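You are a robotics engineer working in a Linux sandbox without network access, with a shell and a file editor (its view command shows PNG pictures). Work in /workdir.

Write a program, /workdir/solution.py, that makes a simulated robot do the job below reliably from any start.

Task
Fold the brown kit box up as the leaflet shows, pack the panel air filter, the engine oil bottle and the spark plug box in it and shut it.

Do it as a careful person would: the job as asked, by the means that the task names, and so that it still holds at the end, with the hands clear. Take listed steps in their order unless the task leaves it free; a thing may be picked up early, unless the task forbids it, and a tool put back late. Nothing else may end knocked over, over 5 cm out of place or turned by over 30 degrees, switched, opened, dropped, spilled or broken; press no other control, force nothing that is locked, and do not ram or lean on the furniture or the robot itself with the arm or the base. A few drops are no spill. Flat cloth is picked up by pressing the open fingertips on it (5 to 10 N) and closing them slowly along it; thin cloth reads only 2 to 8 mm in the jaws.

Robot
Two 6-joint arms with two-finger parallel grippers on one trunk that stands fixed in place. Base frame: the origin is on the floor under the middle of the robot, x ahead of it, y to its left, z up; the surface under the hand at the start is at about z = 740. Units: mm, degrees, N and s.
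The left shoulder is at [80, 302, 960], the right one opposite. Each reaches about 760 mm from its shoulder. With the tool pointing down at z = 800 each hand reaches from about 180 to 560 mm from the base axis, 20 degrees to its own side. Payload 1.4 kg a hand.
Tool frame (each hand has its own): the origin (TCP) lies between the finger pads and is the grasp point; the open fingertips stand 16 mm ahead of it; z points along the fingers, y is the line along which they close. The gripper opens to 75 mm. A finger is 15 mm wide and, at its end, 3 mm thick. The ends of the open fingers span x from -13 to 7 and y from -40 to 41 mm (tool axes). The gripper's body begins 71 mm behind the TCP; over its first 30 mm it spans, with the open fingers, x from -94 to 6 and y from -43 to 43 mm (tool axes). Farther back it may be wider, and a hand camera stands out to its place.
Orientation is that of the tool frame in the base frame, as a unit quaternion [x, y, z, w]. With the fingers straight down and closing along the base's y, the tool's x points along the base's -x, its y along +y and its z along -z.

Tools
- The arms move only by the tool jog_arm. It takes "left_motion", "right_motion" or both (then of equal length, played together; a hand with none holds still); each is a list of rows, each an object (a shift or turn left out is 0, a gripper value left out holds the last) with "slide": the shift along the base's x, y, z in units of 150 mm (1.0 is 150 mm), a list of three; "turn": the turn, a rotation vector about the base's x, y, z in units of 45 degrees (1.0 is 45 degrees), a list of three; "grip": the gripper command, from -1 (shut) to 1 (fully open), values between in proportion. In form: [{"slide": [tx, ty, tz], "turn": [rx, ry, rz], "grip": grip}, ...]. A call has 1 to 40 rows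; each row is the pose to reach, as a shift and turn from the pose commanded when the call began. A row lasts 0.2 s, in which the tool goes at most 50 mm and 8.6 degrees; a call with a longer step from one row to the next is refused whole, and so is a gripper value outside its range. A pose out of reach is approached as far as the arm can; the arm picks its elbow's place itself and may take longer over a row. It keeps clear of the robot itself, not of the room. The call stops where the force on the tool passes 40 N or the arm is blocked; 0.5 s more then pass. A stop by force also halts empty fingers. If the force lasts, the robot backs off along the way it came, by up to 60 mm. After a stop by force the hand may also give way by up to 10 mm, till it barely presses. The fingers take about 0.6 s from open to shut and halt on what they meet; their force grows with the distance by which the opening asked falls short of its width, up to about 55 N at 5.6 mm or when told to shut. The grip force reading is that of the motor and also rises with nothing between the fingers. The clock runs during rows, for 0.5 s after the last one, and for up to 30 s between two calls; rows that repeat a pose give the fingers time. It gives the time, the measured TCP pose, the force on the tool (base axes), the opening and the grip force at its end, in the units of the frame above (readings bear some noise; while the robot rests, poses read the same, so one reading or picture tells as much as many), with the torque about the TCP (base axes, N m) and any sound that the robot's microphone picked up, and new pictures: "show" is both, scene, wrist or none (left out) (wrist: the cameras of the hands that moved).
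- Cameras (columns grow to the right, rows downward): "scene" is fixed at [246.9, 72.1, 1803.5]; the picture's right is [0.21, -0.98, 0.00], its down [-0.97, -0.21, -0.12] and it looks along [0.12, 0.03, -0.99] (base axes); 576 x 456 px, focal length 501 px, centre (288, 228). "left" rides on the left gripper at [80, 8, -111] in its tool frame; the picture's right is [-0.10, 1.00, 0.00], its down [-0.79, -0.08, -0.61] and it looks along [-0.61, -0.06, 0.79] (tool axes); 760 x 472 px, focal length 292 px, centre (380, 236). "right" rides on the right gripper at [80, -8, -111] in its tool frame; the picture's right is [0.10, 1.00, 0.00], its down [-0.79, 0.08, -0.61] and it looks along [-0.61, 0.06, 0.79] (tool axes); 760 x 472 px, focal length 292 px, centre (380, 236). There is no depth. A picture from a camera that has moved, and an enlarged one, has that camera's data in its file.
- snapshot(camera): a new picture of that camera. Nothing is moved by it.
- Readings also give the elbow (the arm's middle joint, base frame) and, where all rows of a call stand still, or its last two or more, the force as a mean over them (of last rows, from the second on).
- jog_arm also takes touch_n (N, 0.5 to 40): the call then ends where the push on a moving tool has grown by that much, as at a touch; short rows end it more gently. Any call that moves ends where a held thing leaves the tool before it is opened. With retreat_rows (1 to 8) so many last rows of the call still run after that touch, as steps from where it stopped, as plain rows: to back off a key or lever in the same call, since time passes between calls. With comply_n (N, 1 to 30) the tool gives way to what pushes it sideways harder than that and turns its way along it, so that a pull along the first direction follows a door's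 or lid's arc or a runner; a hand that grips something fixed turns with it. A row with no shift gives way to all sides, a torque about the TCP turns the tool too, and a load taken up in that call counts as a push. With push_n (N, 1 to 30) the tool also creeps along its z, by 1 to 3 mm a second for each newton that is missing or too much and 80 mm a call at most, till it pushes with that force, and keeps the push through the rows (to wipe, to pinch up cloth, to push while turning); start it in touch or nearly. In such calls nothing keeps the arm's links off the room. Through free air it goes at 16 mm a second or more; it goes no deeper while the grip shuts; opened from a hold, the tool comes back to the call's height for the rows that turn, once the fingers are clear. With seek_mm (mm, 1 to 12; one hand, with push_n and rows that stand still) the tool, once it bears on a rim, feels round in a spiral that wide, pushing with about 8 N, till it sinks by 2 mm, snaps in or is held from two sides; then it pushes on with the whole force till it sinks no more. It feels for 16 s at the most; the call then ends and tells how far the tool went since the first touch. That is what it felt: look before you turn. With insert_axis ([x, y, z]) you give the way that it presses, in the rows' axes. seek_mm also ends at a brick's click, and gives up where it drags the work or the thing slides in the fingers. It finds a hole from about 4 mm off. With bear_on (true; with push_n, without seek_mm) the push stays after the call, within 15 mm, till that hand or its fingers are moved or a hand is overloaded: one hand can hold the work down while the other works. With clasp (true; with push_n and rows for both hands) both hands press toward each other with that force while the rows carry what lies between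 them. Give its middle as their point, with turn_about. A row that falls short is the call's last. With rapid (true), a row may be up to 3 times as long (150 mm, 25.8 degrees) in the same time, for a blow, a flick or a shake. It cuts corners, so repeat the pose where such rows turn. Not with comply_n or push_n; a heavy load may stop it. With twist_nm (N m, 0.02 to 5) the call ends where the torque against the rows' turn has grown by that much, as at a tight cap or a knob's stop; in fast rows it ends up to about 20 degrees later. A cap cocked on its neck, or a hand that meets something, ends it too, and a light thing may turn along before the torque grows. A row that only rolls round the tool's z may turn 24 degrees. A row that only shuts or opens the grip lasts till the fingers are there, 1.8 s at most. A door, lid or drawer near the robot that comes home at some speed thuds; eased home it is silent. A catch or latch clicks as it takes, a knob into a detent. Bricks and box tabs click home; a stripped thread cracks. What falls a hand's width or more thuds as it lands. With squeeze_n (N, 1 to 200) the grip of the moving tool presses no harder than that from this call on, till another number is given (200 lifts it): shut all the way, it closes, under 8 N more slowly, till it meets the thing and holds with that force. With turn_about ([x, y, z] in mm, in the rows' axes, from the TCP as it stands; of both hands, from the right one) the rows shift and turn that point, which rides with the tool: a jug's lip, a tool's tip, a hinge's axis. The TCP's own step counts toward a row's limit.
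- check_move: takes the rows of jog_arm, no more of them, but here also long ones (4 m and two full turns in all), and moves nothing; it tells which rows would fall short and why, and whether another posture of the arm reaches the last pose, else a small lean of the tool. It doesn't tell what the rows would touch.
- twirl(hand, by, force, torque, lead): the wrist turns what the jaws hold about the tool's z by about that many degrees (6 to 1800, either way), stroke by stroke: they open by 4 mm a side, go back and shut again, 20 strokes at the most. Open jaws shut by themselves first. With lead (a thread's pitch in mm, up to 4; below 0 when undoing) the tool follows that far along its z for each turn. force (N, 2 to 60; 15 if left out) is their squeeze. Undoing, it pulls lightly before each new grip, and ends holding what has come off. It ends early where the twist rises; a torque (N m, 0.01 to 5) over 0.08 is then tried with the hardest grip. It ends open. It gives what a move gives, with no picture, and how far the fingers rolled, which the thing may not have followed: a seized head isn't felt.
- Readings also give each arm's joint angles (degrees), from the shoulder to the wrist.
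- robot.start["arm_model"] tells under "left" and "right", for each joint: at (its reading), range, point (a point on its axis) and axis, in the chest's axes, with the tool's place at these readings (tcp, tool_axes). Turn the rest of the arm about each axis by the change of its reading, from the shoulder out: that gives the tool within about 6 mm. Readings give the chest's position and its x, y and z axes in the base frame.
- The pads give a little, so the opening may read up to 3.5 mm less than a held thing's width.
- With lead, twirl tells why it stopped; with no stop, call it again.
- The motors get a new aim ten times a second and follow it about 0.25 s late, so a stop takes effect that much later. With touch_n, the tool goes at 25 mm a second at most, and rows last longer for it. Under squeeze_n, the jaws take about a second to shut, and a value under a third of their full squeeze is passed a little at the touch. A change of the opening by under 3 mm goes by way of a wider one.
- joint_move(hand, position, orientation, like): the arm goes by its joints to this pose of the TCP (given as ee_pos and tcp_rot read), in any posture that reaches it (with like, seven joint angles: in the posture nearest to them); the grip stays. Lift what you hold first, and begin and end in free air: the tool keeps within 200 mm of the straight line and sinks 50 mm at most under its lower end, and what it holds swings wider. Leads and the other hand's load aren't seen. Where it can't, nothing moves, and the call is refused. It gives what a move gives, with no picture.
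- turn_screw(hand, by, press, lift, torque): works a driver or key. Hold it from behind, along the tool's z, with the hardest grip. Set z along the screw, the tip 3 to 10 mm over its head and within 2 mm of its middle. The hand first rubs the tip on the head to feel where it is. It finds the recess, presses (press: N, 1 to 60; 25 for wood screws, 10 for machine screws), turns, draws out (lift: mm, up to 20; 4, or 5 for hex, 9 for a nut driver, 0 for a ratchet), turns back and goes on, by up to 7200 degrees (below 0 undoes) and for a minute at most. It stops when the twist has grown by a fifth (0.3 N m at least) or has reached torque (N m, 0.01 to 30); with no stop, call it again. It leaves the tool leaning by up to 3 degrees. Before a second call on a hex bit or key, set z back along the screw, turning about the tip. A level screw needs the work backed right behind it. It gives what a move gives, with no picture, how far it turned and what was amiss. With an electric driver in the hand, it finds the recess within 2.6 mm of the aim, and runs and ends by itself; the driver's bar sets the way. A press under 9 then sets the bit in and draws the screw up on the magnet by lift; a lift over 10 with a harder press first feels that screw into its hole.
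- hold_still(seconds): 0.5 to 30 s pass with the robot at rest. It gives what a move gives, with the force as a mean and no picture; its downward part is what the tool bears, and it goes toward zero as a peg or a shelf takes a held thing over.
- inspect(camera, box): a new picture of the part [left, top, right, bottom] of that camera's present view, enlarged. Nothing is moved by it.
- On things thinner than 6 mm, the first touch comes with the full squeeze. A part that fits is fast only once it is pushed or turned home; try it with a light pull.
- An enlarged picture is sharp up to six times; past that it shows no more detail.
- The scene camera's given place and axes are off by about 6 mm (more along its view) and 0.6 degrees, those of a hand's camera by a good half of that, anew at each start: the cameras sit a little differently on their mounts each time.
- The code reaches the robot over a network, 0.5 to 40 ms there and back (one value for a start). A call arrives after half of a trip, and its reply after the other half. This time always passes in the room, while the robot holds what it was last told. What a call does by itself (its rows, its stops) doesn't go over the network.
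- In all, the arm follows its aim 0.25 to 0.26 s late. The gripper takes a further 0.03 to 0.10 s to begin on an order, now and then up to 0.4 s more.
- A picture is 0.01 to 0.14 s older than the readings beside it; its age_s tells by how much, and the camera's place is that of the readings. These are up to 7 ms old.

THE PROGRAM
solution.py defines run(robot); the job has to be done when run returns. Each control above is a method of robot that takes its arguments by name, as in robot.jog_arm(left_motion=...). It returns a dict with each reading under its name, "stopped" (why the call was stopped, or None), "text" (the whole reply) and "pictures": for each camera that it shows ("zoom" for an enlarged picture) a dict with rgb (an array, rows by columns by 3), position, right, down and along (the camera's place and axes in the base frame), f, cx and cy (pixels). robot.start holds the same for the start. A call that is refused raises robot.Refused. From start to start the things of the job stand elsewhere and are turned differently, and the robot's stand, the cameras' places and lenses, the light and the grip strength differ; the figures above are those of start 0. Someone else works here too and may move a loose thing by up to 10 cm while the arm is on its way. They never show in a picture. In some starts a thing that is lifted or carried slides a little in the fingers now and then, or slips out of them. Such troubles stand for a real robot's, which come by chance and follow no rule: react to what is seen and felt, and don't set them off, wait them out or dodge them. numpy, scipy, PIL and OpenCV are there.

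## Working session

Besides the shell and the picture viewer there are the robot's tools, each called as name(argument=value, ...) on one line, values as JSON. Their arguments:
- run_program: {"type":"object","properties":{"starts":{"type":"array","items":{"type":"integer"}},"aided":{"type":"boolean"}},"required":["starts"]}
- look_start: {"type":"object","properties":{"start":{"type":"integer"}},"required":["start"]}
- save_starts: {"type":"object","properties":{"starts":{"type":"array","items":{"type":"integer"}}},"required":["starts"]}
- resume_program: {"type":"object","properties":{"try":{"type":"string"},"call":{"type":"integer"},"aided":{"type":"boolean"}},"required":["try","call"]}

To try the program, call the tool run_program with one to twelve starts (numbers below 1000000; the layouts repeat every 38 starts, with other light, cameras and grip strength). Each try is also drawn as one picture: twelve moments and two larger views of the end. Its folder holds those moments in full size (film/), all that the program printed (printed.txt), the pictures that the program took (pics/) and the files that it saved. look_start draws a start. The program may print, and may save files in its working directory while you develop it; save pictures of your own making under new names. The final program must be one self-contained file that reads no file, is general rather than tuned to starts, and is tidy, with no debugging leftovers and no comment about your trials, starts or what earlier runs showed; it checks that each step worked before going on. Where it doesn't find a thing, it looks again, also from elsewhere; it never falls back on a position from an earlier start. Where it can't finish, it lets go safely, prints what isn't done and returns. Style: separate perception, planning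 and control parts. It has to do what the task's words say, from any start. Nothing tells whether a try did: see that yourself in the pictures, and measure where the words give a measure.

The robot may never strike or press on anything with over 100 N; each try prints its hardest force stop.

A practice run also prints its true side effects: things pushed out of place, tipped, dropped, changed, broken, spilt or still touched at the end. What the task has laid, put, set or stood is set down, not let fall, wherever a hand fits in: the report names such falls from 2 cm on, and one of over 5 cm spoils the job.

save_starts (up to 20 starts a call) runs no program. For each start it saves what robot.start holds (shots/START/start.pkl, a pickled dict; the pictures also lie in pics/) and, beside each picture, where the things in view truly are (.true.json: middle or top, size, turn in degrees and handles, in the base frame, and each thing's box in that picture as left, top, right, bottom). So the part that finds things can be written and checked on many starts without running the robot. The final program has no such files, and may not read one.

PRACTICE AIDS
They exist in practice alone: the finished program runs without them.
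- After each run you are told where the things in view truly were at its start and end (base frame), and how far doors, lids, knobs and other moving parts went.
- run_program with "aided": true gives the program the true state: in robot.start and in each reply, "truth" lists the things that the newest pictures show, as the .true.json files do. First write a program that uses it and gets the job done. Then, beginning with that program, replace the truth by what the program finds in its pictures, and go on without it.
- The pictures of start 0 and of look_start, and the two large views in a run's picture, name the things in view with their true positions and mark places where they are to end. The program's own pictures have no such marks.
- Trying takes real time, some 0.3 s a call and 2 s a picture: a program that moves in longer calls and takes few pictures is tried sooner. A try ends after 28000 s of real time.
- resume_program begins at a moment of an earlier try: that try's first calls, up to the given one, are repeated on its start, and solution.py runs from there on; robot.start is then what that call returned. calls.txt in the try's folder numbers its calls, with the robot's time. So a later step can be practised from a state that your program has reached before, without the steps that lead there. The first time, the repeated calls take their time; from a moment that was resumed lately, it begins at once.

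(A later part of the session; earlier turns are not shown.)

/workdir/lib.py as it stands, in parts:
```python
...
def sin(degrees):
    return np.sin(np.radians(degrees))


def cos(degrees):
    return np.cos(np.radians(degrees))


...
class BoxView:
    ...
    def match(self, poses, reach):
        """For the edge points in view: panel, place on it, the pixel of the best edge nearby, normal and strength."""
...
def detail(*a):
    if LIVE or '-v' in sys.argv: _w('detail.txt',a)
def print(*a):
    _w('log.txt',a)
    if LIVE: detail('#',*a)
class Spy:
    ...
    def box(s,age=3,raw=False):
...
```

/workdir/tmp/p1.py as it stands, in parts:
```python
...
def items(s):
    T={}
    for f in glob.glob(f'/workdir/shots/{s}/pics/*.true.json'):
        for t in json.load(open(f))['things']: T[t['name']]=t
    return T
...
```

```bash
cd /workdir && sed -n 1,150p src/h_skills.py; cat src/c_box.py
```

```text
# ======================================================================================================
# Control: handling the parts
# ======================================================================================================

def sight_part(world, part, hand, above):
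    """Finds a part with the camera of the hand above it; if need be, from nearer the robot or from the side."""
    for shift in ((0, 0, 0), (-60, 0, 0), (-20, -70 * SIDE[hand], 30)):
        world.arms.move({hand: pose(place=shift) @ above})
        if seen := find_part(world.snapshot(hand), part):
            return seen
    raise Mishap(f"the {part.name} isn't under the hand")


def take_part(world, part, hand, frame, hold):
    """Looks at a part once more from just above it and grips it. Gives the frame that it was taken in."""
    arms, above = world.arms, raised(frame @ hold, HOVER)
    arms.swing(hand, above)
    arms.grip(hand, 75)
    world.parts[part] = seen = sight_part(world, part, hand, above)
    found = min((seen.pose, seen.pose @ planar(0, 0, 180)), key=lambda T: apart(T, frame)[1])
    if apart(found, frame).max() > 25 or not arms.model[hand].reaches(found @ hold, 1):
        raise Mishap(f"the {part.name} has moved")
    arms.move({hand: [raised(found @ hold, seen.size[2] + 8), found @ hold]})
    arms.pinch(hand, f"the {part.name}", PART_SQUEEZE, (seen.size[1] - 6, seen.size[1] + 6))
    return found


def carry_part(world, part, hand, path, pile=0):
    """Takes the held part along a path and sets it down at the end, if need be on a pile of up to the given height.

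    If the way is blocked, it is set down again at the start.
    """
    arms, width, passed = world.arms, world.arms.opening(hand), [world.arms.goal[hand].T]
    try:
        for T in path[:-1]:
            arms.move({hand: T}, carrying=True)
            passed.append(T)
        for aim in (12, 0):
            arms.move({hand: raised(path[-1], aim)}, speed=70, carrying=True)
            height = arms.where(hand)[2, 3] - path[-1][2, 3]
            if height > aim + 5:
                break
        if height > pile + 7:
            raise Mishap(f"something lies under the {part.name}")
    except Mishap:
        if arms.opening(hand) > width - 4:
            arms.move({hand: passed[::-1]}, speed=100, carrying=True)
        raise
    if height > 7:
        arms.move({hand: raised(path[-1], height)}, carrying=True)
    arms.grip(hand, width + 8)
    arms.move({hand: raised(path[-1], 80)})


def carrying_height(world):
    return 12 + max(seen.size[2] for seen in world.parts.values())


def pull_part(world, part):
    plan = plan_pull(world.arms.model, world.parts[part])
    if plan is None:
        raise Mishap(f"the {part.name} is out of reach")
    (hand, start, end), arms = plan, world.arms
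    arms.swing(hand, drawn_back(raised(start, 25), 45))
    arms.move({hand: Aim(raised(start, 15), opening=0)})
    level = arms.feel_table({hand: start})[hand] + 3
    arms.move({hand: [raised(start, level), raised(end, level)]}, speed=70)
    arms.move({hand: [raised(blend(end, start, 0.2), height) for height in (10, 60)]})


def park_part(world, part):
    """Lays a part down beside the place of work, turned so that it can be packed from there."""
    plan = plan_parking(world.arms.model, world.parts[part], taken_cells(world, part))
    if plan is None:
        return pull_part(world, part)
    hand, frame, hold, spot = plan
    frame, height = take_part(world, part, hand, frame, hold), carrying_height(world)
    return carry_part(world, part, hand, [raised(frame @ hold, height), raised(spot @ hold, height), spot @ hold])


def pack_part(world, part):
    seen = world.parts[part]
    grasp = next(plan_grasps(world.arms.model, seen.pose, (PACKING_PITCH, 35)), None)
    if grasp is None:
        park_part(world, part)
        return
    hand, frame, hold = grasp
    frame, height = take_part(world, part, hand, frame, hold), carrying_height(world)
    slot, beside = slot_pose(world.box, part, seen.size), world.box @ planar(-170 * SIDE[hand], -8, 90)
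    way = [raised(frame, height), raised(beside, 72), raised(slot @ planar(-6, 0, 0), 70), raised(slot, 45), slot]
    world.brought.add(part)
    carry_part(world, part, hand, [T @ hold for T in way], pile=WALL - 10 - seen.size[2])
    world.arms.move({hand: raised(beside @ planar(-30, 0, 0) @ hold, 110)})


# ======================================================================================================
# Control: moving the blank and raising its front and back walls
# ======================================================================================================

def slide_blank(world):
    """Slides the flat blank between two fingertips that stand on the table."""
    arms, pairs = world.arms, NOOK_PAIRS if max(world.folds.values()) < 7 else NOOK_PAIRS[:1]
    plan = next(filter(None, (plan_slide(world, pairs, clearance) for clearance in (45, 22, 0))), None)
    if plan is None:
        raise Mishap("the blank is out of the hands' reach")
    choice, fingers, way = plan
    world.slides[choice] += 1
    first, last = ({finger.hand: finger.pose(station) for finger in fingers} for station in (way[0], way[-1]))
    along = [first] + [{finger.hand: finger.pose(station, -4) for finger in fingers} for station in way]
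    for hand in HANDS:
        arms.swing(hand, raised(first[hand], 60))
    arms.move({hand: Aim(raised(first[hand], 10), opening=0) for hand in HANDS}, settle=3)
    levels = arms.feel_table(first)
    for poses in along:
        arms.move({hand: raised(poses[hand], levels[hand] - 0.2) for hand in HANDS}, speed=60)
        for hand in HANDS:  # a fingertip that drags on the table digs in, unless it is eased off
            levels[hand] += np.clip((arms.force(hand)[2] - 5) / 3, 0, 2)
    world.box = way[-1]
    arms.move({hand: [raised(blend(along[-1][hand], last[hand], 0.5), 3), raised(last[hand], 50)] for hand in HANDS})


def arc(u, crease, radius, angle, behind=0.0):
    """A place behind a flap that turns up about a crease along u."""
    return np.array([u, crease + radius * cos(angle) + behind * sin(angle), radius * sin(angle) - behind * cos(angle)])


def arc_force(angle, turning, inward=0.0):
    return np.array([0, -turning * sin(angle) - inward * cos(angle), turning * cos(angle) - inward * sin(angle)])


class Pin:
    """A shut hand that pins the box to the table with its fingertips."""

    def __init__(self, world, hand, place, stance, point=(6, 2, 16), press=20):
        self.arms, self.hand, self.side = world.arms, hand, Side(world.box, hand)
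        self.place, self.stance, self.point, self.press = np.add(place, CARD / 2 * EZ), stance, point, press

    def above(self, height, outward=0):
        return self.side.aim(self.place + [0, outward, height], self.stance, self.point, opening=0)

    def against(self, force=(0, 0, 0)):
        """Presses down and takes up most of the force that the other hand exerts."""
        return self.side.aim(self.place, self.stance, self.point, (-0.7 * force[0], 0.7 * force[1], -self.press), 0)

    def take(self):
        self.arms.move({self.hand: self.above(12)}, settle=2)
        self.arms.move({self.hand: [self.above(-1.5), self.against()]}, speed=80)

    def leave(self, height=80, outward=0):
        self.arms.move({self.hand: [self.above(0), self.above(12), self.above(height, outward)]})
# ======================================================================================================
# Models: the box and the parts
# ======================================================================================================
# The box's frame lies in the middle of its floor, x toward its right wall and y toward the lid.

CARD = 2.8
WALL, LID, TUCK = 58.0, 114.5, 52.3
TABS = 2  # on each inner wall
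WALL_UP, EAR_IN = 62, 80  # the least angles of a wall that is up and of an ear that is in
WALL_LEANING = 30  # the least angle from which a wall that was up can be drawn upright
LOWERED_GAPE, SHUT_GAPE = 55, 4  # the widest gapes of a lid whose wings are in and of one that is shut


class Panel(NamedTuple):
    parent: str
    crease: tuple
    axis: np.ndarray
    outline: np.ndarray


def mirrored(half):
    return np.array(half + [(-x, y) for x, y in half[::-1]], float)


def build_panels():
    notched = [(4, -107), (9.7, -112.3), (11.2, -117.4), (90, -117.4), (90, -59)]
    rounded = [(77.8, 231.5), (77.8, 262), (75.8, 270), (70.3, 278), (63.7, 282.2), (56, 283.8)]
    panels = {"floor": Panel("", (0, 0, 0), EX, mirrored([(93.2, -59), (93.2, 59)])),
              "front": Panel("floor", (0, -59, 0), -EX, mirrored(notched)),
              "back": Panel("floor", (0, 59, 0), EX, mirrored([(90, 59), (90, 117)])),
              "lid": Panel("back", (0, 117, 0), EX, mirrored([(82, 117), (82, 231.5)])),
              "tuck": Panel("lid", (0, 231.5, 0), EX, mirrored(rounded))}
    ear = [(90, 62.7), (141.4, 62.7), (145.3, 66.4), (145.3, 99.4), (120, 113.4), (90, 115.3)]
    wing = [(82, 120.3), (91, 121.8), (98.5, 125.4), (107, 132.4), (115.6, 142.3), (123.2, 154), (131.3, 168.5),
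            (131.3, 208.4), (82, 226)]
    for side, s in (("left ", -1), ("right ", 1)):
        for name, parent, x, outline in (
                ("front ear", "front", 90, [(x, -y) for x, y in ear[::-1]]),
                ("back ear", "back", 90, ear),
                ("wing", "lid", 82, wing),
                ("outer", "floor", 93.2, [(93.2, -60.7), (151.2, -60.7), (151.2, 60.7), (93.2, 60.7)]),
                ("rim", side + "outer", 151.2, [(151.2, -56.6), (158, -56.6), (158, 56.6), (151.2, 56.6)]),
                ("inner", side + "rim", 158, [(158, -56.6), (214.9, -53.4), (214.9, 53.4), (158, 56.6)])):
            panels[side + name] = Panel(parent, (s * x, 0, 0), -s * EY, (np.array(outline, float) * [s, 1])[::s])
    return panels


def build_outline():
    """The cut edge of the flat blank."""
    flank = [(90.5, -117.4), (91.5, -115.3), (120, -113.4), (145.3, -99.4), (145.3, -66.4), (141.4, -62.7),
             (100, -62.7), (100, -60.7), (152.6, -60.7), (152.6, -56.6), (214.9, -53.4), (214.9, -43),
             (218, -40.5), (218, -22), (214.9, -19)]
    return mirrored([(4, -107), (9.7, -112.3), (11.2, -117.4)] + flank + [(x, -y) for x, y in flank[::-1]]
                    + [(83, 117.6)] + PANELS["right wing"].outline.tolist() + [(82.9, 232.3)]
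                    + PANELS["tuck"].outline[:6].tolist())


PANELS = build_panels()
OUTLINE = build_outline()


def panel_poses(box, folds):
    """The pose of each panel, given the angle of each crease; a panel keeps its coordinates of the flat blank."""
    poses = {}
    for name, panel in PANELS.items():
        poses[name] = poses.get(panel.parent, box) @ hinge(panel.crease, panel.axis, folds.get(name, 0))
    return poses


def panel_corners(box, folds):
    return [apply(T, at_height(PANELS[name].outline)) for name, T in panel_poses(box, folds).items()]


def gape_of(folds):
    """The angle by which the lid stands open."""
    return 181 - folds["back"] - folds["lid"]


def side_stands(folds, side):
    return folds[side + " outer"] > 80


def square_side(side):
    return {f"{side} {name}": 90 for name in ("outer", "rim", "inner", "front ear", "back ear")}


def sprung_side(side):
    """The folds of a side wall that was rolled over and has sprung back."""
    return dict(zip(square_side(side), (52, 42, 72, 100, 100)))


class Part(NamedTuple):
    """A thing to pack."""
    name: str
    size: tuple  # of its coloured body
    rounding: float  # of that body's edges
    cap: float  # how far its cap stands out
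    slot: float  # its place to the left in the box
    patch: float  # the area of its colour that can't be put down to another part


PARTS = (Part("panel air filter", (72, 48, 20), 6, 0, 44, 400),
         Part("engine oil bottle", (70, 44, 24), 10, 18, -46, 200),
         Part("spark plug box", (85, 24, 24), 3, 0, -2, 600))
```

```bash
cd /workdir && cat src/f_plan.py
```

```text
# ======================================================================================================
# Planning: aims, places to work at, and grasps
# ======================================================================================================

class Aim:
    """A pose of the tool, the force that a point of it is to exert there, and the opening of the fingers."""

    def __init__(self, T, force=(0, 0, 0), point=TIP, opening=None):
        self.T, self.opening = T, opening
        self.wrench = np.r_[force, np.cross(T[:3, :3] @ np.asarray(point, float), force)]

    def toward(self, end, t):
        opening = self.opening if end.opening is None else self.opening + t * (end.opening - self.opening)
        between = Aim(blend(self.T, end.T, t), opening=float(np.clip(opening, 0, 75)))
        between.wrench = self.wrench + t * (end.wrench - self.wrench)
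        return between

    def rows_to(self, end, step):
        (distance, angle), load = apart(self.T, end.T), np.linalg.norm((end.wrench - self.wrench)[:3])
        return int(np.ceil(max((distance + 2 * load) / step, angle / min(7.0, step) + load / 8, 0.1)))


class Side:
    """One hand's view of the box: u away from the robot, v toward that hand's side, z up from the floor's creases."""

    def __init__(self, box, hand):
        yaw = yaw_of(box)
        self.hand, self.sign = hand, SIDE[hand]
        self.axes, self.centre = rot(EZ, yaw - 90 * round(yaw / 90)), box[:3, 3]

    def vector(self, v):
        return self.axes @ np.multiply(v, [1, self.sign, 1])

    def point(self, place):
        return self.centre + self.vector(place)

    def stance(self, pitch=0, lean=0, turn=0, roll=0, nod=0):
        """Pitch and nod point the fingers away from the robot, lean points them inward, roll is about them."""
        s = -self.sign
        tilt = rot(EY, -nod) @ rot(EX, s * lean) @ rot(EY, -pitch)
        return self.axes @ rot(EZ, s * turn) @ tilt @ rot(EZ, s * roll) @ DOWN

    def tipped(self, T, v, angle):
        """A pose tipped outward about a line along u on the table."""
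        return hinge(self.point((0, v, 0)), -self.sign * self.vector(EX), angle) @ T

    def aim(self, place, stance, point=TIP, force=(0, 0, 0), opening=None):
        point = np.multiply(point, [1, self.sign, 1])
        return Aim(tool_at(self.stance(*stance), self.point(place), point), self.vector(force), point, opening)


SIDE_LIMIT = 470  # how far to the side a hand goes of its own choice, since walls may stand beside the table
REST = {hand: Side(pose(), hand).aim((240, 360, 1000), (25, 0, 12)).T for hand in HANDS}


def viewing_pose(model, target, tilt, turn=0, roll=0, distance=300):
    """A pose within reach from which the hand's camera has a target in view beyond the fingertips."""
    away = np.subtract(target, SHOULDER[model.hand])
    heading = np.degrees(np.arctan2(away[1], away[0]))
    for share, back in itertools.product((1, 0.7, 0.4, 0), range(0, 260, 10)):
        R = rot(EZ, heading + share * turn) @ rot(EY, -tilt) @ rot(EZ, share * (roll - turn)) @ DOWN
        T = tool_at(R, target - back * rot(EZ, heading)[:, 0], (80 - 0.353 * distance, 0, 0.936 * distance - 111))
        T[2, 3] = max(T[2, 3], TABLE + 110)
        if model.reaches(T, 8) and abs(apply(T, HAND_CORNERS)[:, 1]).max() < SIDE_LIMIT:
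            return T
    return REST[model.hand]


class Bench(NamedTuple):
    """The two poses of the box: crosswise, with the lid to the right, and facing, with the lid away from the robot."""
    crosswise: np.ndarray
    facing: np.ndarray


def plan_bench(table):
    """Puts the box as near the arms' best distance as it can be with its floor on the table and its flaps free."""
    room = distance_from(~table)

    def cost(x):
        under_floor, beyond = on_grid(room, [(x, 0)]), on_grid(room, [(x + 190, y) for y in (-40, 40)])
        return abs(x - 410) + 3 * max(0, 95 - under_floor.min()) + 6 * max(0, 42 - beyond.min())

    x = min(range(370, 465, 5), key=cost)
    return Bench(planar(x, 0, 180, TABLE + CARD / 2), planar(max(x - 10, 425), 0, -90, TABLE + CARD / 2))


# Inner corners of the blank's outline, each with the direction that leads out of it.
NOOKS = {"notch": ((0, -112), (0, -1)), "front ear": ((151, -67), (0.7, -0.7)), "back ear": ((151, 67), (0.7, 0.7)),
         "wing": ((108, 124), (0.92, 0.4)), "tuck": ((88, 230), (0.8, 0.6))}
NOOK_PAIRS = (("front ear", "back ear"), ("front ear", "tuck"), ("front ear", "wing"), ("notch", "tuck"),
              ("wing", "wing"), ("tuck", "wing"))
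OVERHANG = 50  # how far a sliding fingertip may follow the blank over the table's front edge


def slide_stations(blank, goal):
    middle = planar(0, 55, 0)
    return [blend(blank @ middle, goal @ middle, t) @ inv(middle) for t in np.linspace(0, 1, 13)]


class Finger(NamedTuple):
    """A shut hand in a nook of the blank, and the roll that keeps its camera off the robot when the nook is near."""
    hand: str
    corner: np.ndarray
    way_out: np.ndarray
    near_roll: float

    def pose(self, blank, gap=14):
        place = apply(blank, [*(self.corner + gap * self.way_out), -CARD / 2])
        reach = np.hypot(*(place - SHOULDER[self.hand])[:2])
        tilt = np.interp(reach, (370, 460, 645), (0, 11, 50))
        roll = np.interp(reach, (380, 480), (self.near_roll, np.copysign(90, self.near_roll)))
        return tool_at(rot(EY, -tilt) @ rot(EZ, -roll * SIDE[self.hand]) @ DOWN, place + 1.5 * sin(tilt) * EZ)

    def follows(self, models, stations):
        """For how many of the blank's stations the nook stays within reach."""
        return len(list(itertools.takewhile(lambda T: can_hold_at(models[self.hand], T, 4), map(self.pose, stations))))

    def slips(self, partner, step):
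        """Whether it would slide out of its nook while it presses toward its partner and moves the blank by a step."""
        motion = apply(step, [*self.corner, 0])[:2] - self.corner
        return unit(unit(partner.corner - self.corner) + 0.5 * unit(motion)) @ self.way_out > -cos(56)


def plan_slide(world, pairs, clearance):
    """The choice of nooks that gets the blank farthest toward its place, the two fingers, and its poses on that way.

    A choice counts for less if a finger may slip, and the more often it has been tried.
    """
    models, room, best, plan = world.arms.model, distance_from(~world.table), -np.inf, None
    stations = slide_stations(world.box, world.bench.crosswise)
    for choice in itertools.product(pairs, (1, -1), (HANDS, HANDS[::-1])):
        (first, second), mirror, hands = choice
        nooks = np.array(NOOKS[first]) * [mirror, 1], np.array(NOOKS[second]) * [-mirror, 1]
        fingers = [max((Finger(hand, *nook, roll) for roll in (0, 50, -50, -80)),
                       key=lambda finger: finger.follows(models, stations)) for hand, nook in zip(hands, nooks)]
        way, skew, worth = [], 0, 1
        for station in stations[:min(finger.follows(models, stations) for finger in fingers)]:
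            poses = {finger.hand: finger.pose(station, -4) for finger in fingers}
            across = unit(poses["left"][:3, 3] - poses["right"][:3, 3])[1]
            tips = np.array([apply(finger.pose(station), TIP) for finger in fingers])
            footing = np.maximum(on_grid(room, tips), on_grid(room, tips + OVERHANG * bool(way) * EX)).min()
            if across < 0.55 or footing < 12 or room_between(models, poses) < clearance:
                break
            if way and any(one.slips(two, inv(way[-1]) @ station) for one, two in (fingers, fingers[::-1])):
                worth = 0.3
            way, skew = way + [station], max(skew, 1 - across)
        score = worth * len(way) - skew - 0.3 * (first == "notch" or second == "wing") - 0.6 * world.slides[choice] ** 2
        if len(way) > 1 and score > best:
            best, plan = score, (choice, fingers, way)
    return plan


PACKING_PITCH, HOVER, PART_SQUEEZE = 25, 60, 25


def hold_on_part(pitch, offset=0):
    """The tool's pose in a part's frame: fingers across its width, their tips just above its underside."""
    return tool_at(rot(EY, -pitch) @ DOWN, [offset, 0, 4.5 + 6 * abs(sin(pitch))])


def can_hold_at(model, T, margin):
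    return model.reaches(T, margin) and model.reaches(raised(T, HOVER), margin)


def plan_grasps(models, lying, pitches):
    """Yields each hand that can pick a part up, the part's frame that it takes it in, and its hold on it."""
    hands = HANDS if lying[1, 3] > 0 else HANDS[::-1]
    frames = sorted((lying, lying @ planar(0, 0, 180)), key=lambda T: -T[0, 0])
    for pitch, hand, frame in itertools.product(pitches, hands, frames):
        hold = hold_on_part(pitch, 15 * (pitch < 0))
        if can_hold_at(models[hand], frame @ hold, 5):
            yield hand, frame, hold


def busy_cells(blank, bench):
    """The part of the table that the blank and the hands sweep while the box is folded."""
    x = bench.crosswise[0, 3], bench.facing[0, 3]
    areas = [footprint([(u, v) for u in (x[0] - 140, max(x) + 70) for v in (-470, 400)]),
             footprint([(u, 0) for u in x], 240)]
    areas += [footprint(apply(station, at_height(OUTLINE)), 30) for station in slide_stations(blank, bench.crosswise)]
    return np.any(areas, axis=0)


def taken_cells(world, part):
    others = [footprint(seen.corners(), 22) for known, seen in world.parts.items() if known != part]
    return np.any([~world.table, busy_cells(world.box, world.bench), *others], axis=0)


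def plan_parking(models, sighting, taken):
    """A grasp and a place off the taken cells to lay a part down, from where it can be packed later."""
    room, best, plan = distance_from(taken), -np.inf, None
    for hand, frame, hold in plan_grasps(models, sighting.pose, (PACKING_PITCH, 35, 12, 45, 0, -12)):
        for reach, heading in itertools.product(range(380, 575, 15), range(-20, 60, 4)):
            place = SHOULDER[hand] + reach * rot(EZ, SIDE[hand] * heading)[:, 0]
            spot = planar(place[0], place[1], SIDE[hand] * heading / 2, TABLE)
            score = min(on_grid(room, apply(spot, [(-22, 0, 0), (22, 0, 0)])).min(), 50) - 0.02 * apart(frame, spot)[0]
            by_wall = abs(place[1]) > SIDE_LIMIT and not on_grid(room, place + 90 * SIDE[hand] * EY).all()
            if score > best + 1 and not by_wall and can_hold_at(models[hand], spot @ hold, 8):
                best, plan = score, (hand, frame, hold, spot)
    return plan


def plan_pull(models, sighting):
    """The hand that draws a part nearer from behind, and the ends of its fingertips' way on the table, or None."""
    centre = sighting.pose[:3, 3]
    hand = HANDS[int(centre[1] < 0)]
    away = (centre - SHOULDER[hand]) * [1, 1, 0]
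    heading = rot(EZ, np.degrees(np.arctan2(away[1], away[0])))
    behind = np.min((sighting.size[:2] / 2 + 4) / (abs(sighting.pose[:2, :2].T @ heading[:2, 0]) + 1e-6))
    stroke = np.clip(np.linalg.norm(away) - 470, 40, 170)
    for pitch in range(25, 61, 5):
        R = heading @ rot(EY, -pitch) @ rot(EZ, -SIDE[hand] * np.interp(pitch, (40, 60), (0, 55))) @ DOWN
        start = behind + 10 + 14 * sin(pitch) / cos(pitch)
        ends = [tool_at(R, centre + heading @ [along, 0, 6 * sin(pitch)]) for along in (start, start - stroke)]
        if all(models[hand].reaches(raised(T, height), 3) for T in ends for height in (0, 35)):
            return hand, *ends
    return None


def slot_pose(box, part, size):
    """Where a part is set down in the box. Those at the walls are tipped inward, so the fingers clear the rim."""
    tip = 10 * np.sign(part.slot) * (abs(part.slot) > 20)
    return box @ planar(-part.slot, 2, 90, CARD / 2) @ hinge([0, -np.sign(tip) * size[1] / 2, 0], EX, tip)
```

```bash
cd /workdir && cat src/g_control.py
```

```text
# ======================================================================================================
# Control: moving the arms and looking
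# ======================================================================================================

class Mishap(Exception):
    """A step could not go on as planned."""


class Arms:
    """Moves the soft arms along paths of aims, making up for their sag, their friction and the forces asked."""

    def __init__(self, robot):
        self.robot, self.reply, self.clicks = robot, robot.start, 0
        self.model, self.command, self.goal, self.lead = {}, {}, {}, {}
        for hand in HANDS:
            self.model[hand] = ArmModel(hand, inv(self.reading(hand)) @ camera_pose(robot.start["pictures"][hand]))
            self.rebase(hand, 75)

    def reading(self, hand):
        return pose(Rotation.from_quat(self.reply[hand + "_tcp_rot"]).as_matrix(), self.reply[hand + "_ee_pos"])

    def joints(self, hand):
        q = inverse(hand, self.reading(hand))
        return np.delete(self.reply[hand + "_joint angles"], 2) if q is None else q

    def force(self, hand):
        return np.array(self.reply.get(hand + "_mean force", self.reply[hand + "_wrist_force"]))

    def opening(self, hand):
        return self.reply[hand + "_opening"]

    def where(self, hand):
        return self.model[hand].tool(self.joints(hand))

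    def lag(self, hand):
        return apart(self.where(hand), self.goal[hand].T)[0]

    def rebase(self, hand, opening):
        """Starts afresh from where the arm has come to rest. A push that lasts stays part of its command."""
        q, push = self.joints(hand), -np.r_[self.force(hand), np.multiply(self.reply[hand + "_ft_torque"], 1000)]
        give = joint_torques(hand, q, push) * MOTOR_GIVE * (np.linalg.norm(push[:3]) > 7)
        self.command[hand], self.goal[hand] = forward(hand, q + give), Aim(self.where(hand), opening=opening)
        self.lead[hand] = q, np.zeros(6)

    def recover(self):
        """A stop leaves both arms commanded to where they are."""
        for hand in HANDS:
            self.rebase(hand, self.goal[hand].opening)

    def at_rest(self, hand):
        return apart(self.goal[hand].T, REST[hand]).max() < 20

    def order(self, hand, aim):
        """The pose to command so that the tool gets to its aim."""
        q = self.model[hand].joints(aim.T)
        if q is None:
            raise Mishap(f"a place is out of the {hand} hand's reach")
        before, lead = self.lead[hand]
        lead = np.clip(lead + 2 * (q - before), -DEAD_BAND, DEAD_BAND)
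        self.lead[hand] = q, lead
        return forward(hand, q + lead + joint_torques(hand, q, aim.wrench) * (MOTOR_GIVE + LINK_GIVE))

    def call(self, control, **arguments):
        try:
            self.reply = control(**arguments)
        except self.robot.Refused as refusal:
            raise Mishap(refusal) from refusal
        self.clicks += str(self.reply.get("heard")).count("click")
        return self.reply["stopped"]

    def swing(self, hand, T):
        """A long move through free air: by the joints, or in a straight line where the robot finds no such way."""
        command, opening = self.order(hand, Aim(T)), self.goal[hand].opening
        if opening == 0 and self.opening(hand) > 1.5:
            raise Mishap(f"the {hand} hand has caught hold of something")
        try:
            stop = self.call(self.robot.joint_move, hand=hand, position=command[:3, 3].tolist(),
                             orientation=Rotation.from_matrix(command[:3, :3]).as_quat().tolist(),
                             like=np.insert(self.lead[hand][0], 2, 0).tolist())
        except Mishap:
            self.move({hand: T})
            return
        if stop:
            self.recover()
            raise Mishap(stop)
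        self.command[hand], self.goal[hand] = command, Aim(T, opening=opening)

    def rest(self):
        for hand in HANDS:
            if not self.at_rest(hand):
                self.swing(hand, REST[hand])
            if self.goal[hand].opening > 0:
                self.grip(hand, 0)

    def move(self, paths, speed=150.0, settle=0, carrying=False):
        """Moves each hand through its aim or list of aims; the lists of two hands are played in step."""
        rows = self.interpolate(paths, min(speed / 5, 42))
        rows = {hand: aims + aims[-1:] * settle for hand, aims in rows.items()}
        while all(rows.values()):
            done, stop = self.play({hand: aims[:40] for hand, aims in rows.items()})
            rows = {hand: aims[done:] for hand, aims in rows.items()}
            if stop:
                nearly_there = "out of reach" in stop and max(map(self.lag, rows)) < 8
                self.recover()
                if not nearly_there and (carrying or "left the tool" not in stop):
                    raise Mishap(stop)
                for hand, aims in rows.items():
                    aims[:0] = [self.goal[hand].toward(aim, t) for aim in aims[:1] for t in (0.25, 0.5, 0.75)]

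    def interpolate(self, paths, step):
        rows = {hand: [self.goal[hand]] for hand in paths}
        for aims in zip(*(path if isinstance(path, list) else [path] for path in paths.values())):
            legs = [(done[-1], aim if isinstance(aim, Aim) else Aim(aim)) for done, aim in zip(rows.values(), aims)]
            count = max(start.rows_to(end, step) for start, end in legs)
            for done, (start, end) in zip(rows.values(), legs):
                done += [start.toward(end, (k + 1) / count) for k in range(count)]
        return {hand: done[1:] for hand, done in rows.items()}

    def play(self, rows):
        """One call of jog_arm. Gives the number of rows done and why it stopped, if it did."""
        orders = {hand: [self.order(hand, aim) for aim in aims] for hand, aims in rows.items()}
        motions = {hand + "_motion": [{"slide": ((T - self.command[hand])[:3, 3] / 150).tolist(),
                                       "turn": (log_rot((T @ inv(self.command[hand]))[:3, :3]) * 4 / np.pi).tolist(),
                                       "grip": aim.opening / 37.5 - 1} for T, aim in zip(orders[hand], aims)]
                   for hand, aims in rows.items()}
        stop = self.call(self.robot.jog_arm, **motions)
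        last_row = re.search(r"row (\d+)", stop or "")
        for hand, aims in rows.items():
            done = int(last_row[1]) if last_row else len(aims)
            self.command[hand], self.goal[hand] = orders[hand][done - 1], aims[done - 1]
        return done, stop or next((key for key in self.reply if "out of reach" in key), None)

    def grip(self, hand, opening, squeeze=200):
        """The row is repeated, since the fingers are sometimes late."""
        rows = [{"grip": opening / 37.5 - 1}] * 4
        stop = self.call(self.robot.jog_arm, squeeze_n=squeeze, **{hand + "_motion": rows})
        self.goal[hand].opening = opening
        if stop:
            self.recover()

    def pinch(self, hand, what, squeeze=200, widths=(1.2, 16)):
        self.grip(hand, 0, squeeze)
        if self.opening(hand) > widths[1]:
            self.wait(1)
        if not widths[0] < self.opening(hand) < widths[1]:
            raise Mishap(f"the {hand} hand missed {what}")

    def wait(self, seconds):
        self.call(self.robot.hold_still, seconds=seconds)

    def feel_table(self, poses):
        """Lowers the fingertips from just above the given poses; tells how much higher than there the table is."""
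        self.move({hand: raised(T, 3) for hand, T in poses.items()}, speed=40)
        free, levels = {hand: self.force(hand)[2] for hand in poses}, {}
        for depth in (2.5, 4.5, 7):
            feeling = [hand for hand in poses if hand not in levels]
            if feeling:
                self.move({hand: raised(poses[hand], -depth) for hand in feeling}, speed=20)
            for hand in feeling:
                push, height = self.force(hand)[2] - free[hand], self.where(hand)[2, 3] - poses[hand][2, 3]
                if push > 3.5 or height + depth > 1.8 or depth == 7:
                    levels[hand] = height + 0.08 * push
        return levels

    def withdraw(self):
        """Lets go of whatever the hands hold and takes them back the way their fingers point, then up and away."""
        for hand in HANDS:
            if not self.at_rest(hand):
                for back, up in ((0, 0), (50, 10), (0, 90), (0, 100)):
                    T = raised(drawn_back(self.where(hand), back), up)
                    with contextlib.suppress(Mishap):
                        self.move({hand: Aim(T, opening=min(self.opening(hand) + 10, 75))}, speed=100, settle=1)
        with contextlib.suppress(Mishap):
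            self.rest()


class World:
    """What is known of the box, the parts and the table, and the looks that keep it up to date."""
    CALIBRATION_VIEWS = ((15, 0, 0), (15, 0, 70), (15, 0, -70), (30, 50, 0), (30, -50, 30), (40, 0, 90), (40, 0, -90))

    def __init__(self, robot):
        self.robot, self.arms = robot, Arms(robot)
        self.lenses = {name: (data["f"], np.array([data["cx"], data["cy"]]))
                       for name, data in robot.start["pictures"].items()}
        self.scene = camera_pose(robot.start["pictures"]["scene"])
        self.box, self.folds, self.table, self.bench = None, dict.fromkeys(CREASES, 0.0), None, None
        self.parts, self.brought = {}, set()  # the parts that lie outside the box, and those that were taken to it
        self.stroked, self.locked = set(), set()  # the side walls whose tabs were stroked down, and those that hold
        self.slides = collections.Counter()

    def camera(self, name):
        return self.scene if name == "scene" else self.arms.where(name) @ self.arms.model[name].mount

    def snapshot(self, name):
        return Picture(self.robot.snapshot(camera=name)["pictures"][name], self.camera(name))

    def zoom(self, name, points):
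        """An enlarged picture that takes in the given points."""
        camera, (f, centre) = self.camera(name), self.lenses[name]
        seen = apply(inv(camera), points)
        pixels = seen[:, :2] / np.maximum(seen[:, 2:], 1) * f + centre
        low = np.clip(pixels.min(0) - 12, 0, 2 * centre - 40)
        high = np.clip(pixels.max(0) + 12, low + 40, 2 * centre)
        reply = self.robot.inspect(camera=name, box=np.r_[low, high].astype(int).tolist())
        return Picture(reply["pictures"]["zoom"], camera)

    def locate_blank(self):
        self.arms.rest()
        for name in CAMERAS:
            blank = search_blank(self.snapshot(name), range(0, 360, 4))
            picture = self.zoom("scene", apply(blank, at_height(OUTLINE)))
            blank = fit_blank(picture, blank, (25, 12, 8, 4))
            if blank is not None:
                return blank, picture
        raise Mishap("the flat blank isn't seen")

    def calibrate(self):
        """Uses the flat blank as a gauge for the scene camera and both arms. Tells whether it was seen lying still."""
        self.box, picture = self.locate_blank()
        scene = fit_camera(picture, self.box, (6, 3), spread=(6, 6, 12, 0.6, 0.6, 0.6))
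        self.scene = self.scene if scene is None else scene
        if not all(map(self.calibrate_arm, HANDS)):
            return False
        shift = -np.mean([model.x[:3] for model in self.arms.model.values()], axis=0) * [1, 1, 0]
        self.scene, gauge = pose(place=shift) @ self.scene, pose(place=shift) @ self.box
        for hand, model in self.arms.model.items():
            model.set(np.r_[model.x[:3] + shift, model.x[3:]])
            self.arms.rebase(hand, 0)
        self.box = self.locate_blank()[0]
        return apart(self.box, gauge).max() < 1.5

    def calibrate_arm(self, hand):
        """Tells whether the hand's camera saw the blank from enough sides."""
        model, views = self.arms.model[hand], []
        for view in self.CALIBRATION_VIEWS + (None,):
            try:
                self.arms.swing(hand, viewing_pose(model, apply(self.box, [0, 40, 0]), *view) if view else REST[hand])
            except Mishap:
                continue
            self.arms.wait(0.7)
            picture = self.snapshot(hand)
            if not views:
                rough = search_blank(picture, yaw_of(self.box) + np.arange(-12, 13, 3))
                picture.camera = self.box @ inv(rough) @ picture.camera
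            camera = fit_camera(picture, self.box, (40, 25, 12, 6, 3) if view else (6, 3))
            if camera is not None:
                views.append((self.arms.joints(hand), camera))
                model.learn(views)
        return len(views) >= 5

    def look(self, expected):
        """Clears the view and measures the box. Looks again, more widely, where it has moved or is badly seen."""
        self.arms.rest()
        for margin in (0, 40, 120, 40):
            corners = np.vstack(panel_corners(self.box, self.folds | expected) + panel_corners(self.box, self.folds))
            corners += margin * unit(corners - corners.mean(0)) * [1, 1, 0]
            pictures = [self.zoom(name, corners) for name in CAMERAS]
            box, folds, seen = fit_box(pictures, self.table, self.box, self.folds, expected)
            if seen > 0.45:
                self.box, shift = box, apart(box, self.box)[0]
                if shift < 15:
                    self.folds |= {name: folds[name] for name in CREASES if name in expected or self.folds[name]}
                    return
        raise Mishap("the box isn't seen standing on the table")

    def note_on_table(self, part, pictures):
        """Notes where a part lies outside the box. Tells whether the pictures show that."""
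        sightings = [seen for seen in (find_part(picture, part) for picture in pictures)
                     if seen and (abs(apply(inv(self.box), seen.pose[:3, 3])[:2]) > (95, 62)).any()]
        if part in self.parts and any(apart(seen.pose, self.parts[part].pose)[0] < 15 for seen in sightings):
            sightings.append(self.parts[part]._replace(misfit=3))
        if sightings:
            self.parts[part] = min(sightings, key=lambda seen: seen.misfit)
        return bool(sightings)

    def note_packed(self, part, cameras):
        """Strikes a part off the list if one of these cameras sees it in the box. Tells whether one does."""
        around = apply(self.box, MOUTH.reshape(-1, 3) * (2, 2, 1))
        packed = part in self.brought and any(lies_in_box(self.zoom(name, around), part, self.box) for name in cameras)
        if packed:
            del self.parts[part]
        return packed

    def survey(self, parts):
        """Finds these parts: with the hands at rest, or else by taking their cameras round."""
        self.arms.rest()
        halves = [self.zoom("scene", at_height([(x, y * s) for x in (200, 800) for y in (-90, 620)], TABLE))
                  for s in (1, -1)]
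        for part in parts:
            if not (self.note_on_table(part, halves) or self.note_packed(part, CAMERAS)):
                self.seek(part)

    def seek(self, part):
        """Looks for a part where it was last seen, in the box, and then all over the table."""
        places = [self.parts[part].pose[:2, 3].clip((300, -360), (700, 360))] if part in self.parts else []
        for x, y in places + [self.box[:2, 3]] + list(itertools.product((350, 620), (330, -330))):
            hand = HANDS[int(y < 0)]
            self.arms.grip(hand, 75)
            self.arms.swing(hand, viewing_pose(self.arms.model[hand], [x, y, TABLE], 5, distance=400))
            found = self.note_on_table(part, [self.snapshot(hand)]) or self.note_packed(part, [hand, "scene"])
            self.arms.rest()
            if found:
                return
        raise Mishap(f"the {part.name} isn't seen")
```

```bash
cd /workdir && sed -n 95,148p src/b_arm.py; sed -n 120,229p src/d_see.py
```

```text
    SPREAD = np.r_[20, 20, 10, 1, 1, 0.3, 2, 1, 1, 4, 4, 4, 4, 4, 6, 0.35, 0.35, 0.35, 0.01, 0.02, 0.04, 0.1, 0.2, 0.01]
    PLAY = np.array([0, 0, 0, 0.08, 0.08, 0])
    VIEW_NOISE = np.array([0.5, 0.5, 0.4, 0.12, 0.12, 0.12])

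    def __init__(self, hand, given_mount):
        self.hand, self.given_mount = hand, given_mount
        self.set(self.MEAN)

    def set(self, x):
        foot = pose(place=SHOULDER[self.hand] - 40 * EZ)
        self.x, self.offsets, self.sag = x, x[6:12], x[18:]
        self.base = foot @ small_pose(x[:6]) @ inv(foot)
        self.mount = self.given_mount @ small_pose(x[12:18])

    def bend(self, torques):
        return self.offsets + self.sag * torques + self.PLAY * np.tanh(torques / 0.03)

    def tool(self, q, torques=None):
        torques = gravity_torques(self.hand, q) if torques is None else torques
        return self.base @ forward(self.hand, q + self.bend(torques))

    def joints(self, T):
        q = inverse(self.hand, inv(self.base) @ T)
        return None if q is None else q - self.bend(gravity_torques(self.hand, q - self.offsets))

    def reaches(self, T, margin=5):
        """Whether a pose lies within the joints' ranges and keeps the hand off the robot's own base plate."""
        q = inverse(self.hand, inv(self.base) @ T)
        if q is None or min(*(q - self.offsets - JOINT_LOW), *(JOINT_HIGH - q + self.offsets)) < margin:
            return False
        corners = apply(inv(self.base) @ T, HAND_CORNERS)
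        return np.hypot((corners[:, 0] - 150).clip(0), (abs(corners[:, 2] - 830) - 45).clip(0)).min() > 25

    def learn(self, views):
        """Fits the parameters to pairs of joint readings and measured camera poses."""
        loads = [gravity_torques(self.hand, q) for q, _ in views]

        def misfit(x):
            self.set(x)
            gaps = [pose_gap(self.tool(q, load), camera @ inv(self.mount)) for (q, camera), load in zip(views, loads)]
            return np.r_[np.ravel(gaps / self.VIEW_NOISE), (x - self.MEAN) / self.SPREAD]

        self.set(least_squares(misfit, self.x + 1e-3, method="lm", x_scale=self.SPREAD).x)


def room_between(models, poses):
    """The least gap between the two hands and wrists, taken as balls, for poses that are within reach."""
    balls, radii = [], np.array([35, 55, 38])
    for hand, T in poses.items():
        wrist = models[hand].base @ link_poses(hand, inverse(hand, inv(models[hand].base) @ T))[3]
        balls.append(np.r_[apply(T, [(-44, 0, -150), (-55, 0, -78)]), apply(wrist, [SHOULDER[hand] + [399, 0, 390]])])
    return (np.linalg.norm(balls[0][:, None] - balls[1], axis=2) - radii - radii[:, None]).min()


                            np.zeros(3), loss="cauchy", f_scale=reach / 6)
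        blank = blank @ planar(*fit.x)
    return blank


def fit_camera(picture, blank, reaches, spread=(100, 100, 100, 20, 20, 20)):
    """The pose of the camera that sees the blank as the picture shows it; None where the outline doesn't fit."""
    guess, x = picture.camera, np.zeros(6)

    def misfit(x):
        picture.camera = guess @ small_pose(x)
        return np.r_[((picture.project(points) - pixels) * normals).sum(1), x / spread * reach / 8]

    for reach in reaches:
        points, pixels, normals = match_outline(picture, blank, reach)
        if len(points) < 50:
            return None
        x = least_squares(misfit, x, loss="cauchy", f_scale=reach / 8, x_scale=spread).x
    return picture.camera if np.median(abs(misfit(x))) < 0.6 else None


def fit_part(picture, pixels, size, rounding):
    """Lays a rounded block on the table so that its outline fits these pixels. Gives the misfit and its pose."""
    directions = np.array([(cos(a), sin(a)) for a in range(0, 360, 15)]).T
    corners = list(itertools.product((-1, 1), repeat=3)) * (np.divide(size, 2) - rounding) + size[2] / 2 * EZ
    extent = (pixels @ directions).max(0) + 0.5
    centre, sides, yaw = cv2.minAreaRect(picture.on_plane(pixels, TABLE + size[2] / 2)[:, :2].astype("f4"))
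    scale = picture.scale([*centre, TABLE])

    def misfit(x):
        placed = apply(planar(*x, TABLE), corners)
        outline = picture.project(placed) @ directions + rounding * picture.scale(placed)[:, None]
        return (outline.max(0) - extent) / scale

    fits = [least_squares(misfit, [*centre, yaw + turn], method="lm") for turn in (0, 90)]
    best = min(fits, key=lambda fit: fit.cost)
    return np.sqrt(np.mean(best.fun**2)), planar(*best.x, TABLE)


class Sighting(NamedTuple):
    """A part as it lies: the pose of the middle of its underside, x along its length, and its size."""
    misfit: float
    pose: np.ndarray
    size: np.ndarray

    def corners(self, margin=0.0):
        square = np.array([(-1, -1), (1, -1), (1, 1), (-1, 1)])
        return apply(self.pose, at_height(square * (self.size[:2] / 2 + margin)))


def part_outlines(picture, part):
    """The hulls of the largest patches of a part's colour: as they are, and with the glare that adjoins them."""
    colour = cv2.morphologyEx(picture.mask(part.name), cv2.MORPH_OPEN, np.ones((2, 2), "u1")) * picture.mask(part.name)
    glare = (picture.light.max(2) > 5.1) & (picture.mask("table") == 0)
    for mask, doubt in ((colour > 0, 0), ((colour > 0) | glare, 0.7)):
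        _, labels = cv2.connectedComponents(cv2.dilate(mask.astype("u1"), np.ones((7, 7), "u1")))
        for label, _ in collections.Counter(labels[colour > 0].tolist()).most_common(4):
            yield cv2.convexHull(cv2.findNonZero(np.uint8(mask & (labels == label)))).reshape(-1, 2), doubt


def find_part(picture, part):
    """The best sighting of a part that lies flat or on its edge, or None."""
    length, width, height = part.size
    found = []
    for pixels, doubt in part_outlines(picture, part):
        for size, rarity in (((length, width, height), 0), ((length, height, width), 1.5)):
            misfit, T = fit_part(picture, pixels, size, part.rounding)
            ends = [[(s * (length / 2 + x), 0, 0.7 * size[2]) for x in range(6, 18)] for s in (1, -1)]
            white = sample(picture.mask("white"), picture.project(apply(T, ends))).mean(1)
            T = T @ planar(np.sign(white[0] - white[1]) * part.cap / 2, 0, 0)
            if misfit < 4.5 and np.hypot(*T[:2, 3]) < 950:
                found.append(Sighting(misfit + doubt + rarity, T, np.add(size, [part.cap, 0, 0])))
    return min(found, key=lambda sighting: sighting.misfit, default=None)


def lies_in_box(picture, part, box):
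    """Whether a part's colour is seen through the open top of the box."""
    return sample(picture.mask(part.name), picture.project(apply(box, MOUTH))).sum() > part.patch


def footprint(points, margin=0.0):
    """The cells of the table's grid that lie within a margin of the convex hull of some points."""
    cells = np.zeros(GRID.shape[:2], "u1")
    cv2.fillPoly(cells, [cv2.convexHull(np.int32((np.asarray(points)[:, :2] - GRID[0, 0]) / CELL + 0.5))], 1)
    return distance_from(cells) <= margin


def distance_from(cells):
    return CELL * cv2.distanceTransform(np.uint8(cells == 0), cv2.DIST_L2, 5)


def on_grid(values, points):
    return sample(values, (np.atleast_2d(points)[None, :, :2] - GRID[0, 0]) / CELL)[0]


def view_change(before, after):
    """How unlike two pictures from the same place are, from 0 to 1."""
    first, second = (cv2.GaussianBlur(picture.light, (0, 0), 15).ravel() for picture in (before, after))
    return 1 - abs(np.corrcoef(first, second)[0, 1])


def map_table(pictures, things):
    """The cells where the table is bare, or would be without the given things (each an array of points)."""
    bare = np.uint8(sum(picture.from_above("table") > 0.5 for picture in pictures) > 0)
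    _, labels, stats, _ = cv2.connectedComponentsWithStats(cv2.medianBlur(bare, 5))
    bare = (labels > 0) & (stats[labels, cv2.CC_STAT_AREA] > 0.1 * stats[1:, cv2.CC_STAT_AREA].max())
    covered = np.any([footprint(points, 25) for points in things], axis=0)
    return cv2.medianBlur(np.uint8(footprint(GRID[bare]) & (bare | covered)), 7) > 0
```

```bash
cd /workdir && cat > tmp/lanes.py <<'E'
import re,glob,numpy as np
size={'air':(72,48,20),'oil':(88,44,24),'plug':(85,24,24)}
forces=[]
for d in sorted(glob.glob('runs/*_start*')):
    n=int(d.split('/')[1][:3])
    if n<85: continue
    try: L=open(d+'/detail.txt').read().split('\n')
    except: continue
    P={};box=None;slip=[]
    prev=''
    for l in L:
        m=re.match(r'\d+ take_part [lr]\[.*?\]F\[(.*?)\]o7',l)
        if m and 'find' in prev: forces.append((np.linalg.norm(list(map(float,m[1].split()))),d,l[:90]))
        prev=l
        for k,x,y,z,a,t in re.findall(r'(air|oil|plug)\[(-?\d+) (-?\d+) (\d+)\](-?\d+)t(\d+)',l): P[k]=tuple(map(float,(x,y,z,a,t)))
        m=re.match(r'# true \((.*?)\)',l)
        if m: box=list(map(float,m[1].split(',')))
        if 'fold the wings' in l and box and len(P)==3:
            out=[]
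            for k,(x,y,z,a,t) in P.items():
                b=np.radians(box[2]); v=(x-box[0])*np.cos(b)+(y-box[1])*np.sin(b)
                r=np.radians(a-box[2]); h=abs(np.cos(r))*size[k][0]/2+abs(np.sin(r))*size[k][1]/2
                out.append((k,round(abs(v)+h),int(z),int(t)))
            if max(o[1] for o in out)>76 or max(o[2] for o in out)>756: print(d,out)
            break
forces.sort(reverse=True)
print(len(forces))
for f in forces[:12]: print(f)
E
python tmp/lanes.py; grep -h "^frame" runs/130*/log.txt | cut -c1-30 | head -3; grep -l "Trying to pack" runs/1*/log.txt runs/1*/printed.txt | wc -l
```

```text
runs/087_start0 [('air', 68, 753, 0), ('oil', 78, 755, 0), ('plug', 19, 755, 0)]
runs/087_start25 [('air', 74, 753, 0), ('oil', 68, 755, 0), ('plug', 13, 757, 0)]
runs/087_start9 [('air', 82, 753, 0), ('oil', 67, 755, 0), ('plug', 19, 756, 1)]
runs/090_start4 [('air', 81, 753, 0), ('oil', 69, 755, 0), ('plug', 16, 756, 1)]
runs/098_start14 [('air', 69, 753, 0), ('oil', 79, 755, 0), ('plug', 18, 755, 0)]
runs/098_start16 [('air', 70, 753, 0), ('oil', 77, 755, 0), ('plug', 17, 755, 0)]
runs/098_start19 [('air', 78, 753, 0), ('oil', 68, 755, 0), ('plug', 16, 755, 0)]
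runs/100_start32 [('air', 69, 753, 0), ('oil', 79, 755, 0), ('plug', 18, 756, 0)]
runs/100_start35 [('air', 75, 753, 0), ('oil', 76, 755, 0), ('plug', 16, 757, 0)]
runs/100_start63 [('air', 81, 753, 0), ('oil', 70, 755, 0), ('plug', 15, 755, 0)]
runs/100_start66 [('air', 77, 753, 0), ('oil', 71, 755, 0), ('plug', 14, 755, 0)]
runs/100_start68 [('air', 70, 753, 0), ('oil', 77, 755, 0), ('plug', 17, 757, 91)]
runs/100_start71 [('air', 69, 753, 0), ('oil', 77, 755, 0), ('plug', 18, 756, 1)]
runs/100_start72 [('air', 79, 753, 0), ('oil', 70, 755, 0), ('plug', 15, 756, 0)]
runs/101_start6 [('air', 48, 753, 0), ('oil', 87, 766, 33), ('plug', 17, 775, 0)]
runs/102_start63 [('air', 54, 754, 0), ('oil', 63, 755, 0), ('plug', 15, 775, 0)]
runs/103_start72 [('air', 41, 753, 0), ('oil', 81, 766, 37), ('plug', 14, 775, 0)]
runs/113_start7017 [('air', 78, 753, 0), ('oil', 66, 755, 0), ('plug', 17, 755, 0)]
runs/116_start11400 [('air', 71, 753, 0), ('oil', 79, 755, 0), ('plug', 18, 756, 0)]
runs/116_start11868 [('air', 77, 753, 0), ('oil', 69, 755, 0), ('plug', 15, 756, 0)]
runs/116_start12102 [('air', 80, 753, 0), ('oil', 68, 755, 0), ('plug', 18, 756, 0)]
runs/116_start12336 [('air', 69, 753, 0), ('oil', 77, 755, 0), ('plug', 18, 755, 1)]
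runs/130_start30077 [('air', 78, 753, 0), ('oil', 70, 755, 0), ('plug', 15, 755, 0)]
runs/130_start30100 [('air', 82, 753, 0), ('oil', 70, 755, 0), ('plug', 15, 755, 0)]
runs/130_start30105 [('air', 80, 753, 0), ('oil', 64, 755, 0), ('plug', 18, 757, 1)]
467
(np.float64(31.0322412983658), 'runs/130_start30100', '412 take_part l[103 160 31]F[1 -11 -29]o75.0 Lw=4 lid=0 y=-2')
(np.float64(23.600847442411894), 'runs/090_start8', '100 take_part l[-67 325 15]F[8 3 -22]o74.5 ')
(np.float64(22.847319317591726), 'runs/090_start4', '414 take_part l[111 161 24]F[0 -9 -21]o75.0 ')
(np.float64(7.280109889280518), 'runs/090_start5', '82 take_part r[167 331 3]F[7 -2 0]o75.0 ')
(np.float64(6.4031242374328485), 'runs/100_start63', '132 take_part l[88 229 4]F[6 2 -1]o75.0 ')
(np.float64(5.477225575051661), 'runs/130_start30025', '422 take_part l[154 424 5]F[5 1 -2]o74.9 ')
(np.float64(5.477225575051661), 'runs/116_start12219', '344 take_part r[185 313 5]F[5 2 -1]o74.6 ')
(np.float64(5.196152422706632), 'runs/130_start30037', '409 take_part r[147 338 5]F[5 1 -1]o75.0 ')
(np.float64(4.898979485566356), 'runs/130_start30105', '409 take_part r[149 342 6]F[4 2 -2]o75.0 ')
(np.float64(4.58257569495584), 'runs/098_start23', '82 take_part r[162 187 5]F[4 -1 -2]o75.0 ')
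(np.float64(4.47213595499958), 'runs/130_start30105', '432 take_part l[157 298 5]F[4 0 -2]o75.0 ')
(np.float64(4.242640687119285), 'runs/130_start30087', '415 take_part l[153 333 5]F[3 0 -3]o75.0 ')
frame (-6.1,0.2,0.1) box (452.
frame (-7.2,3.6,-0.5) box (440
frame (-8.0,1.3,-0.3) box (378
9
```

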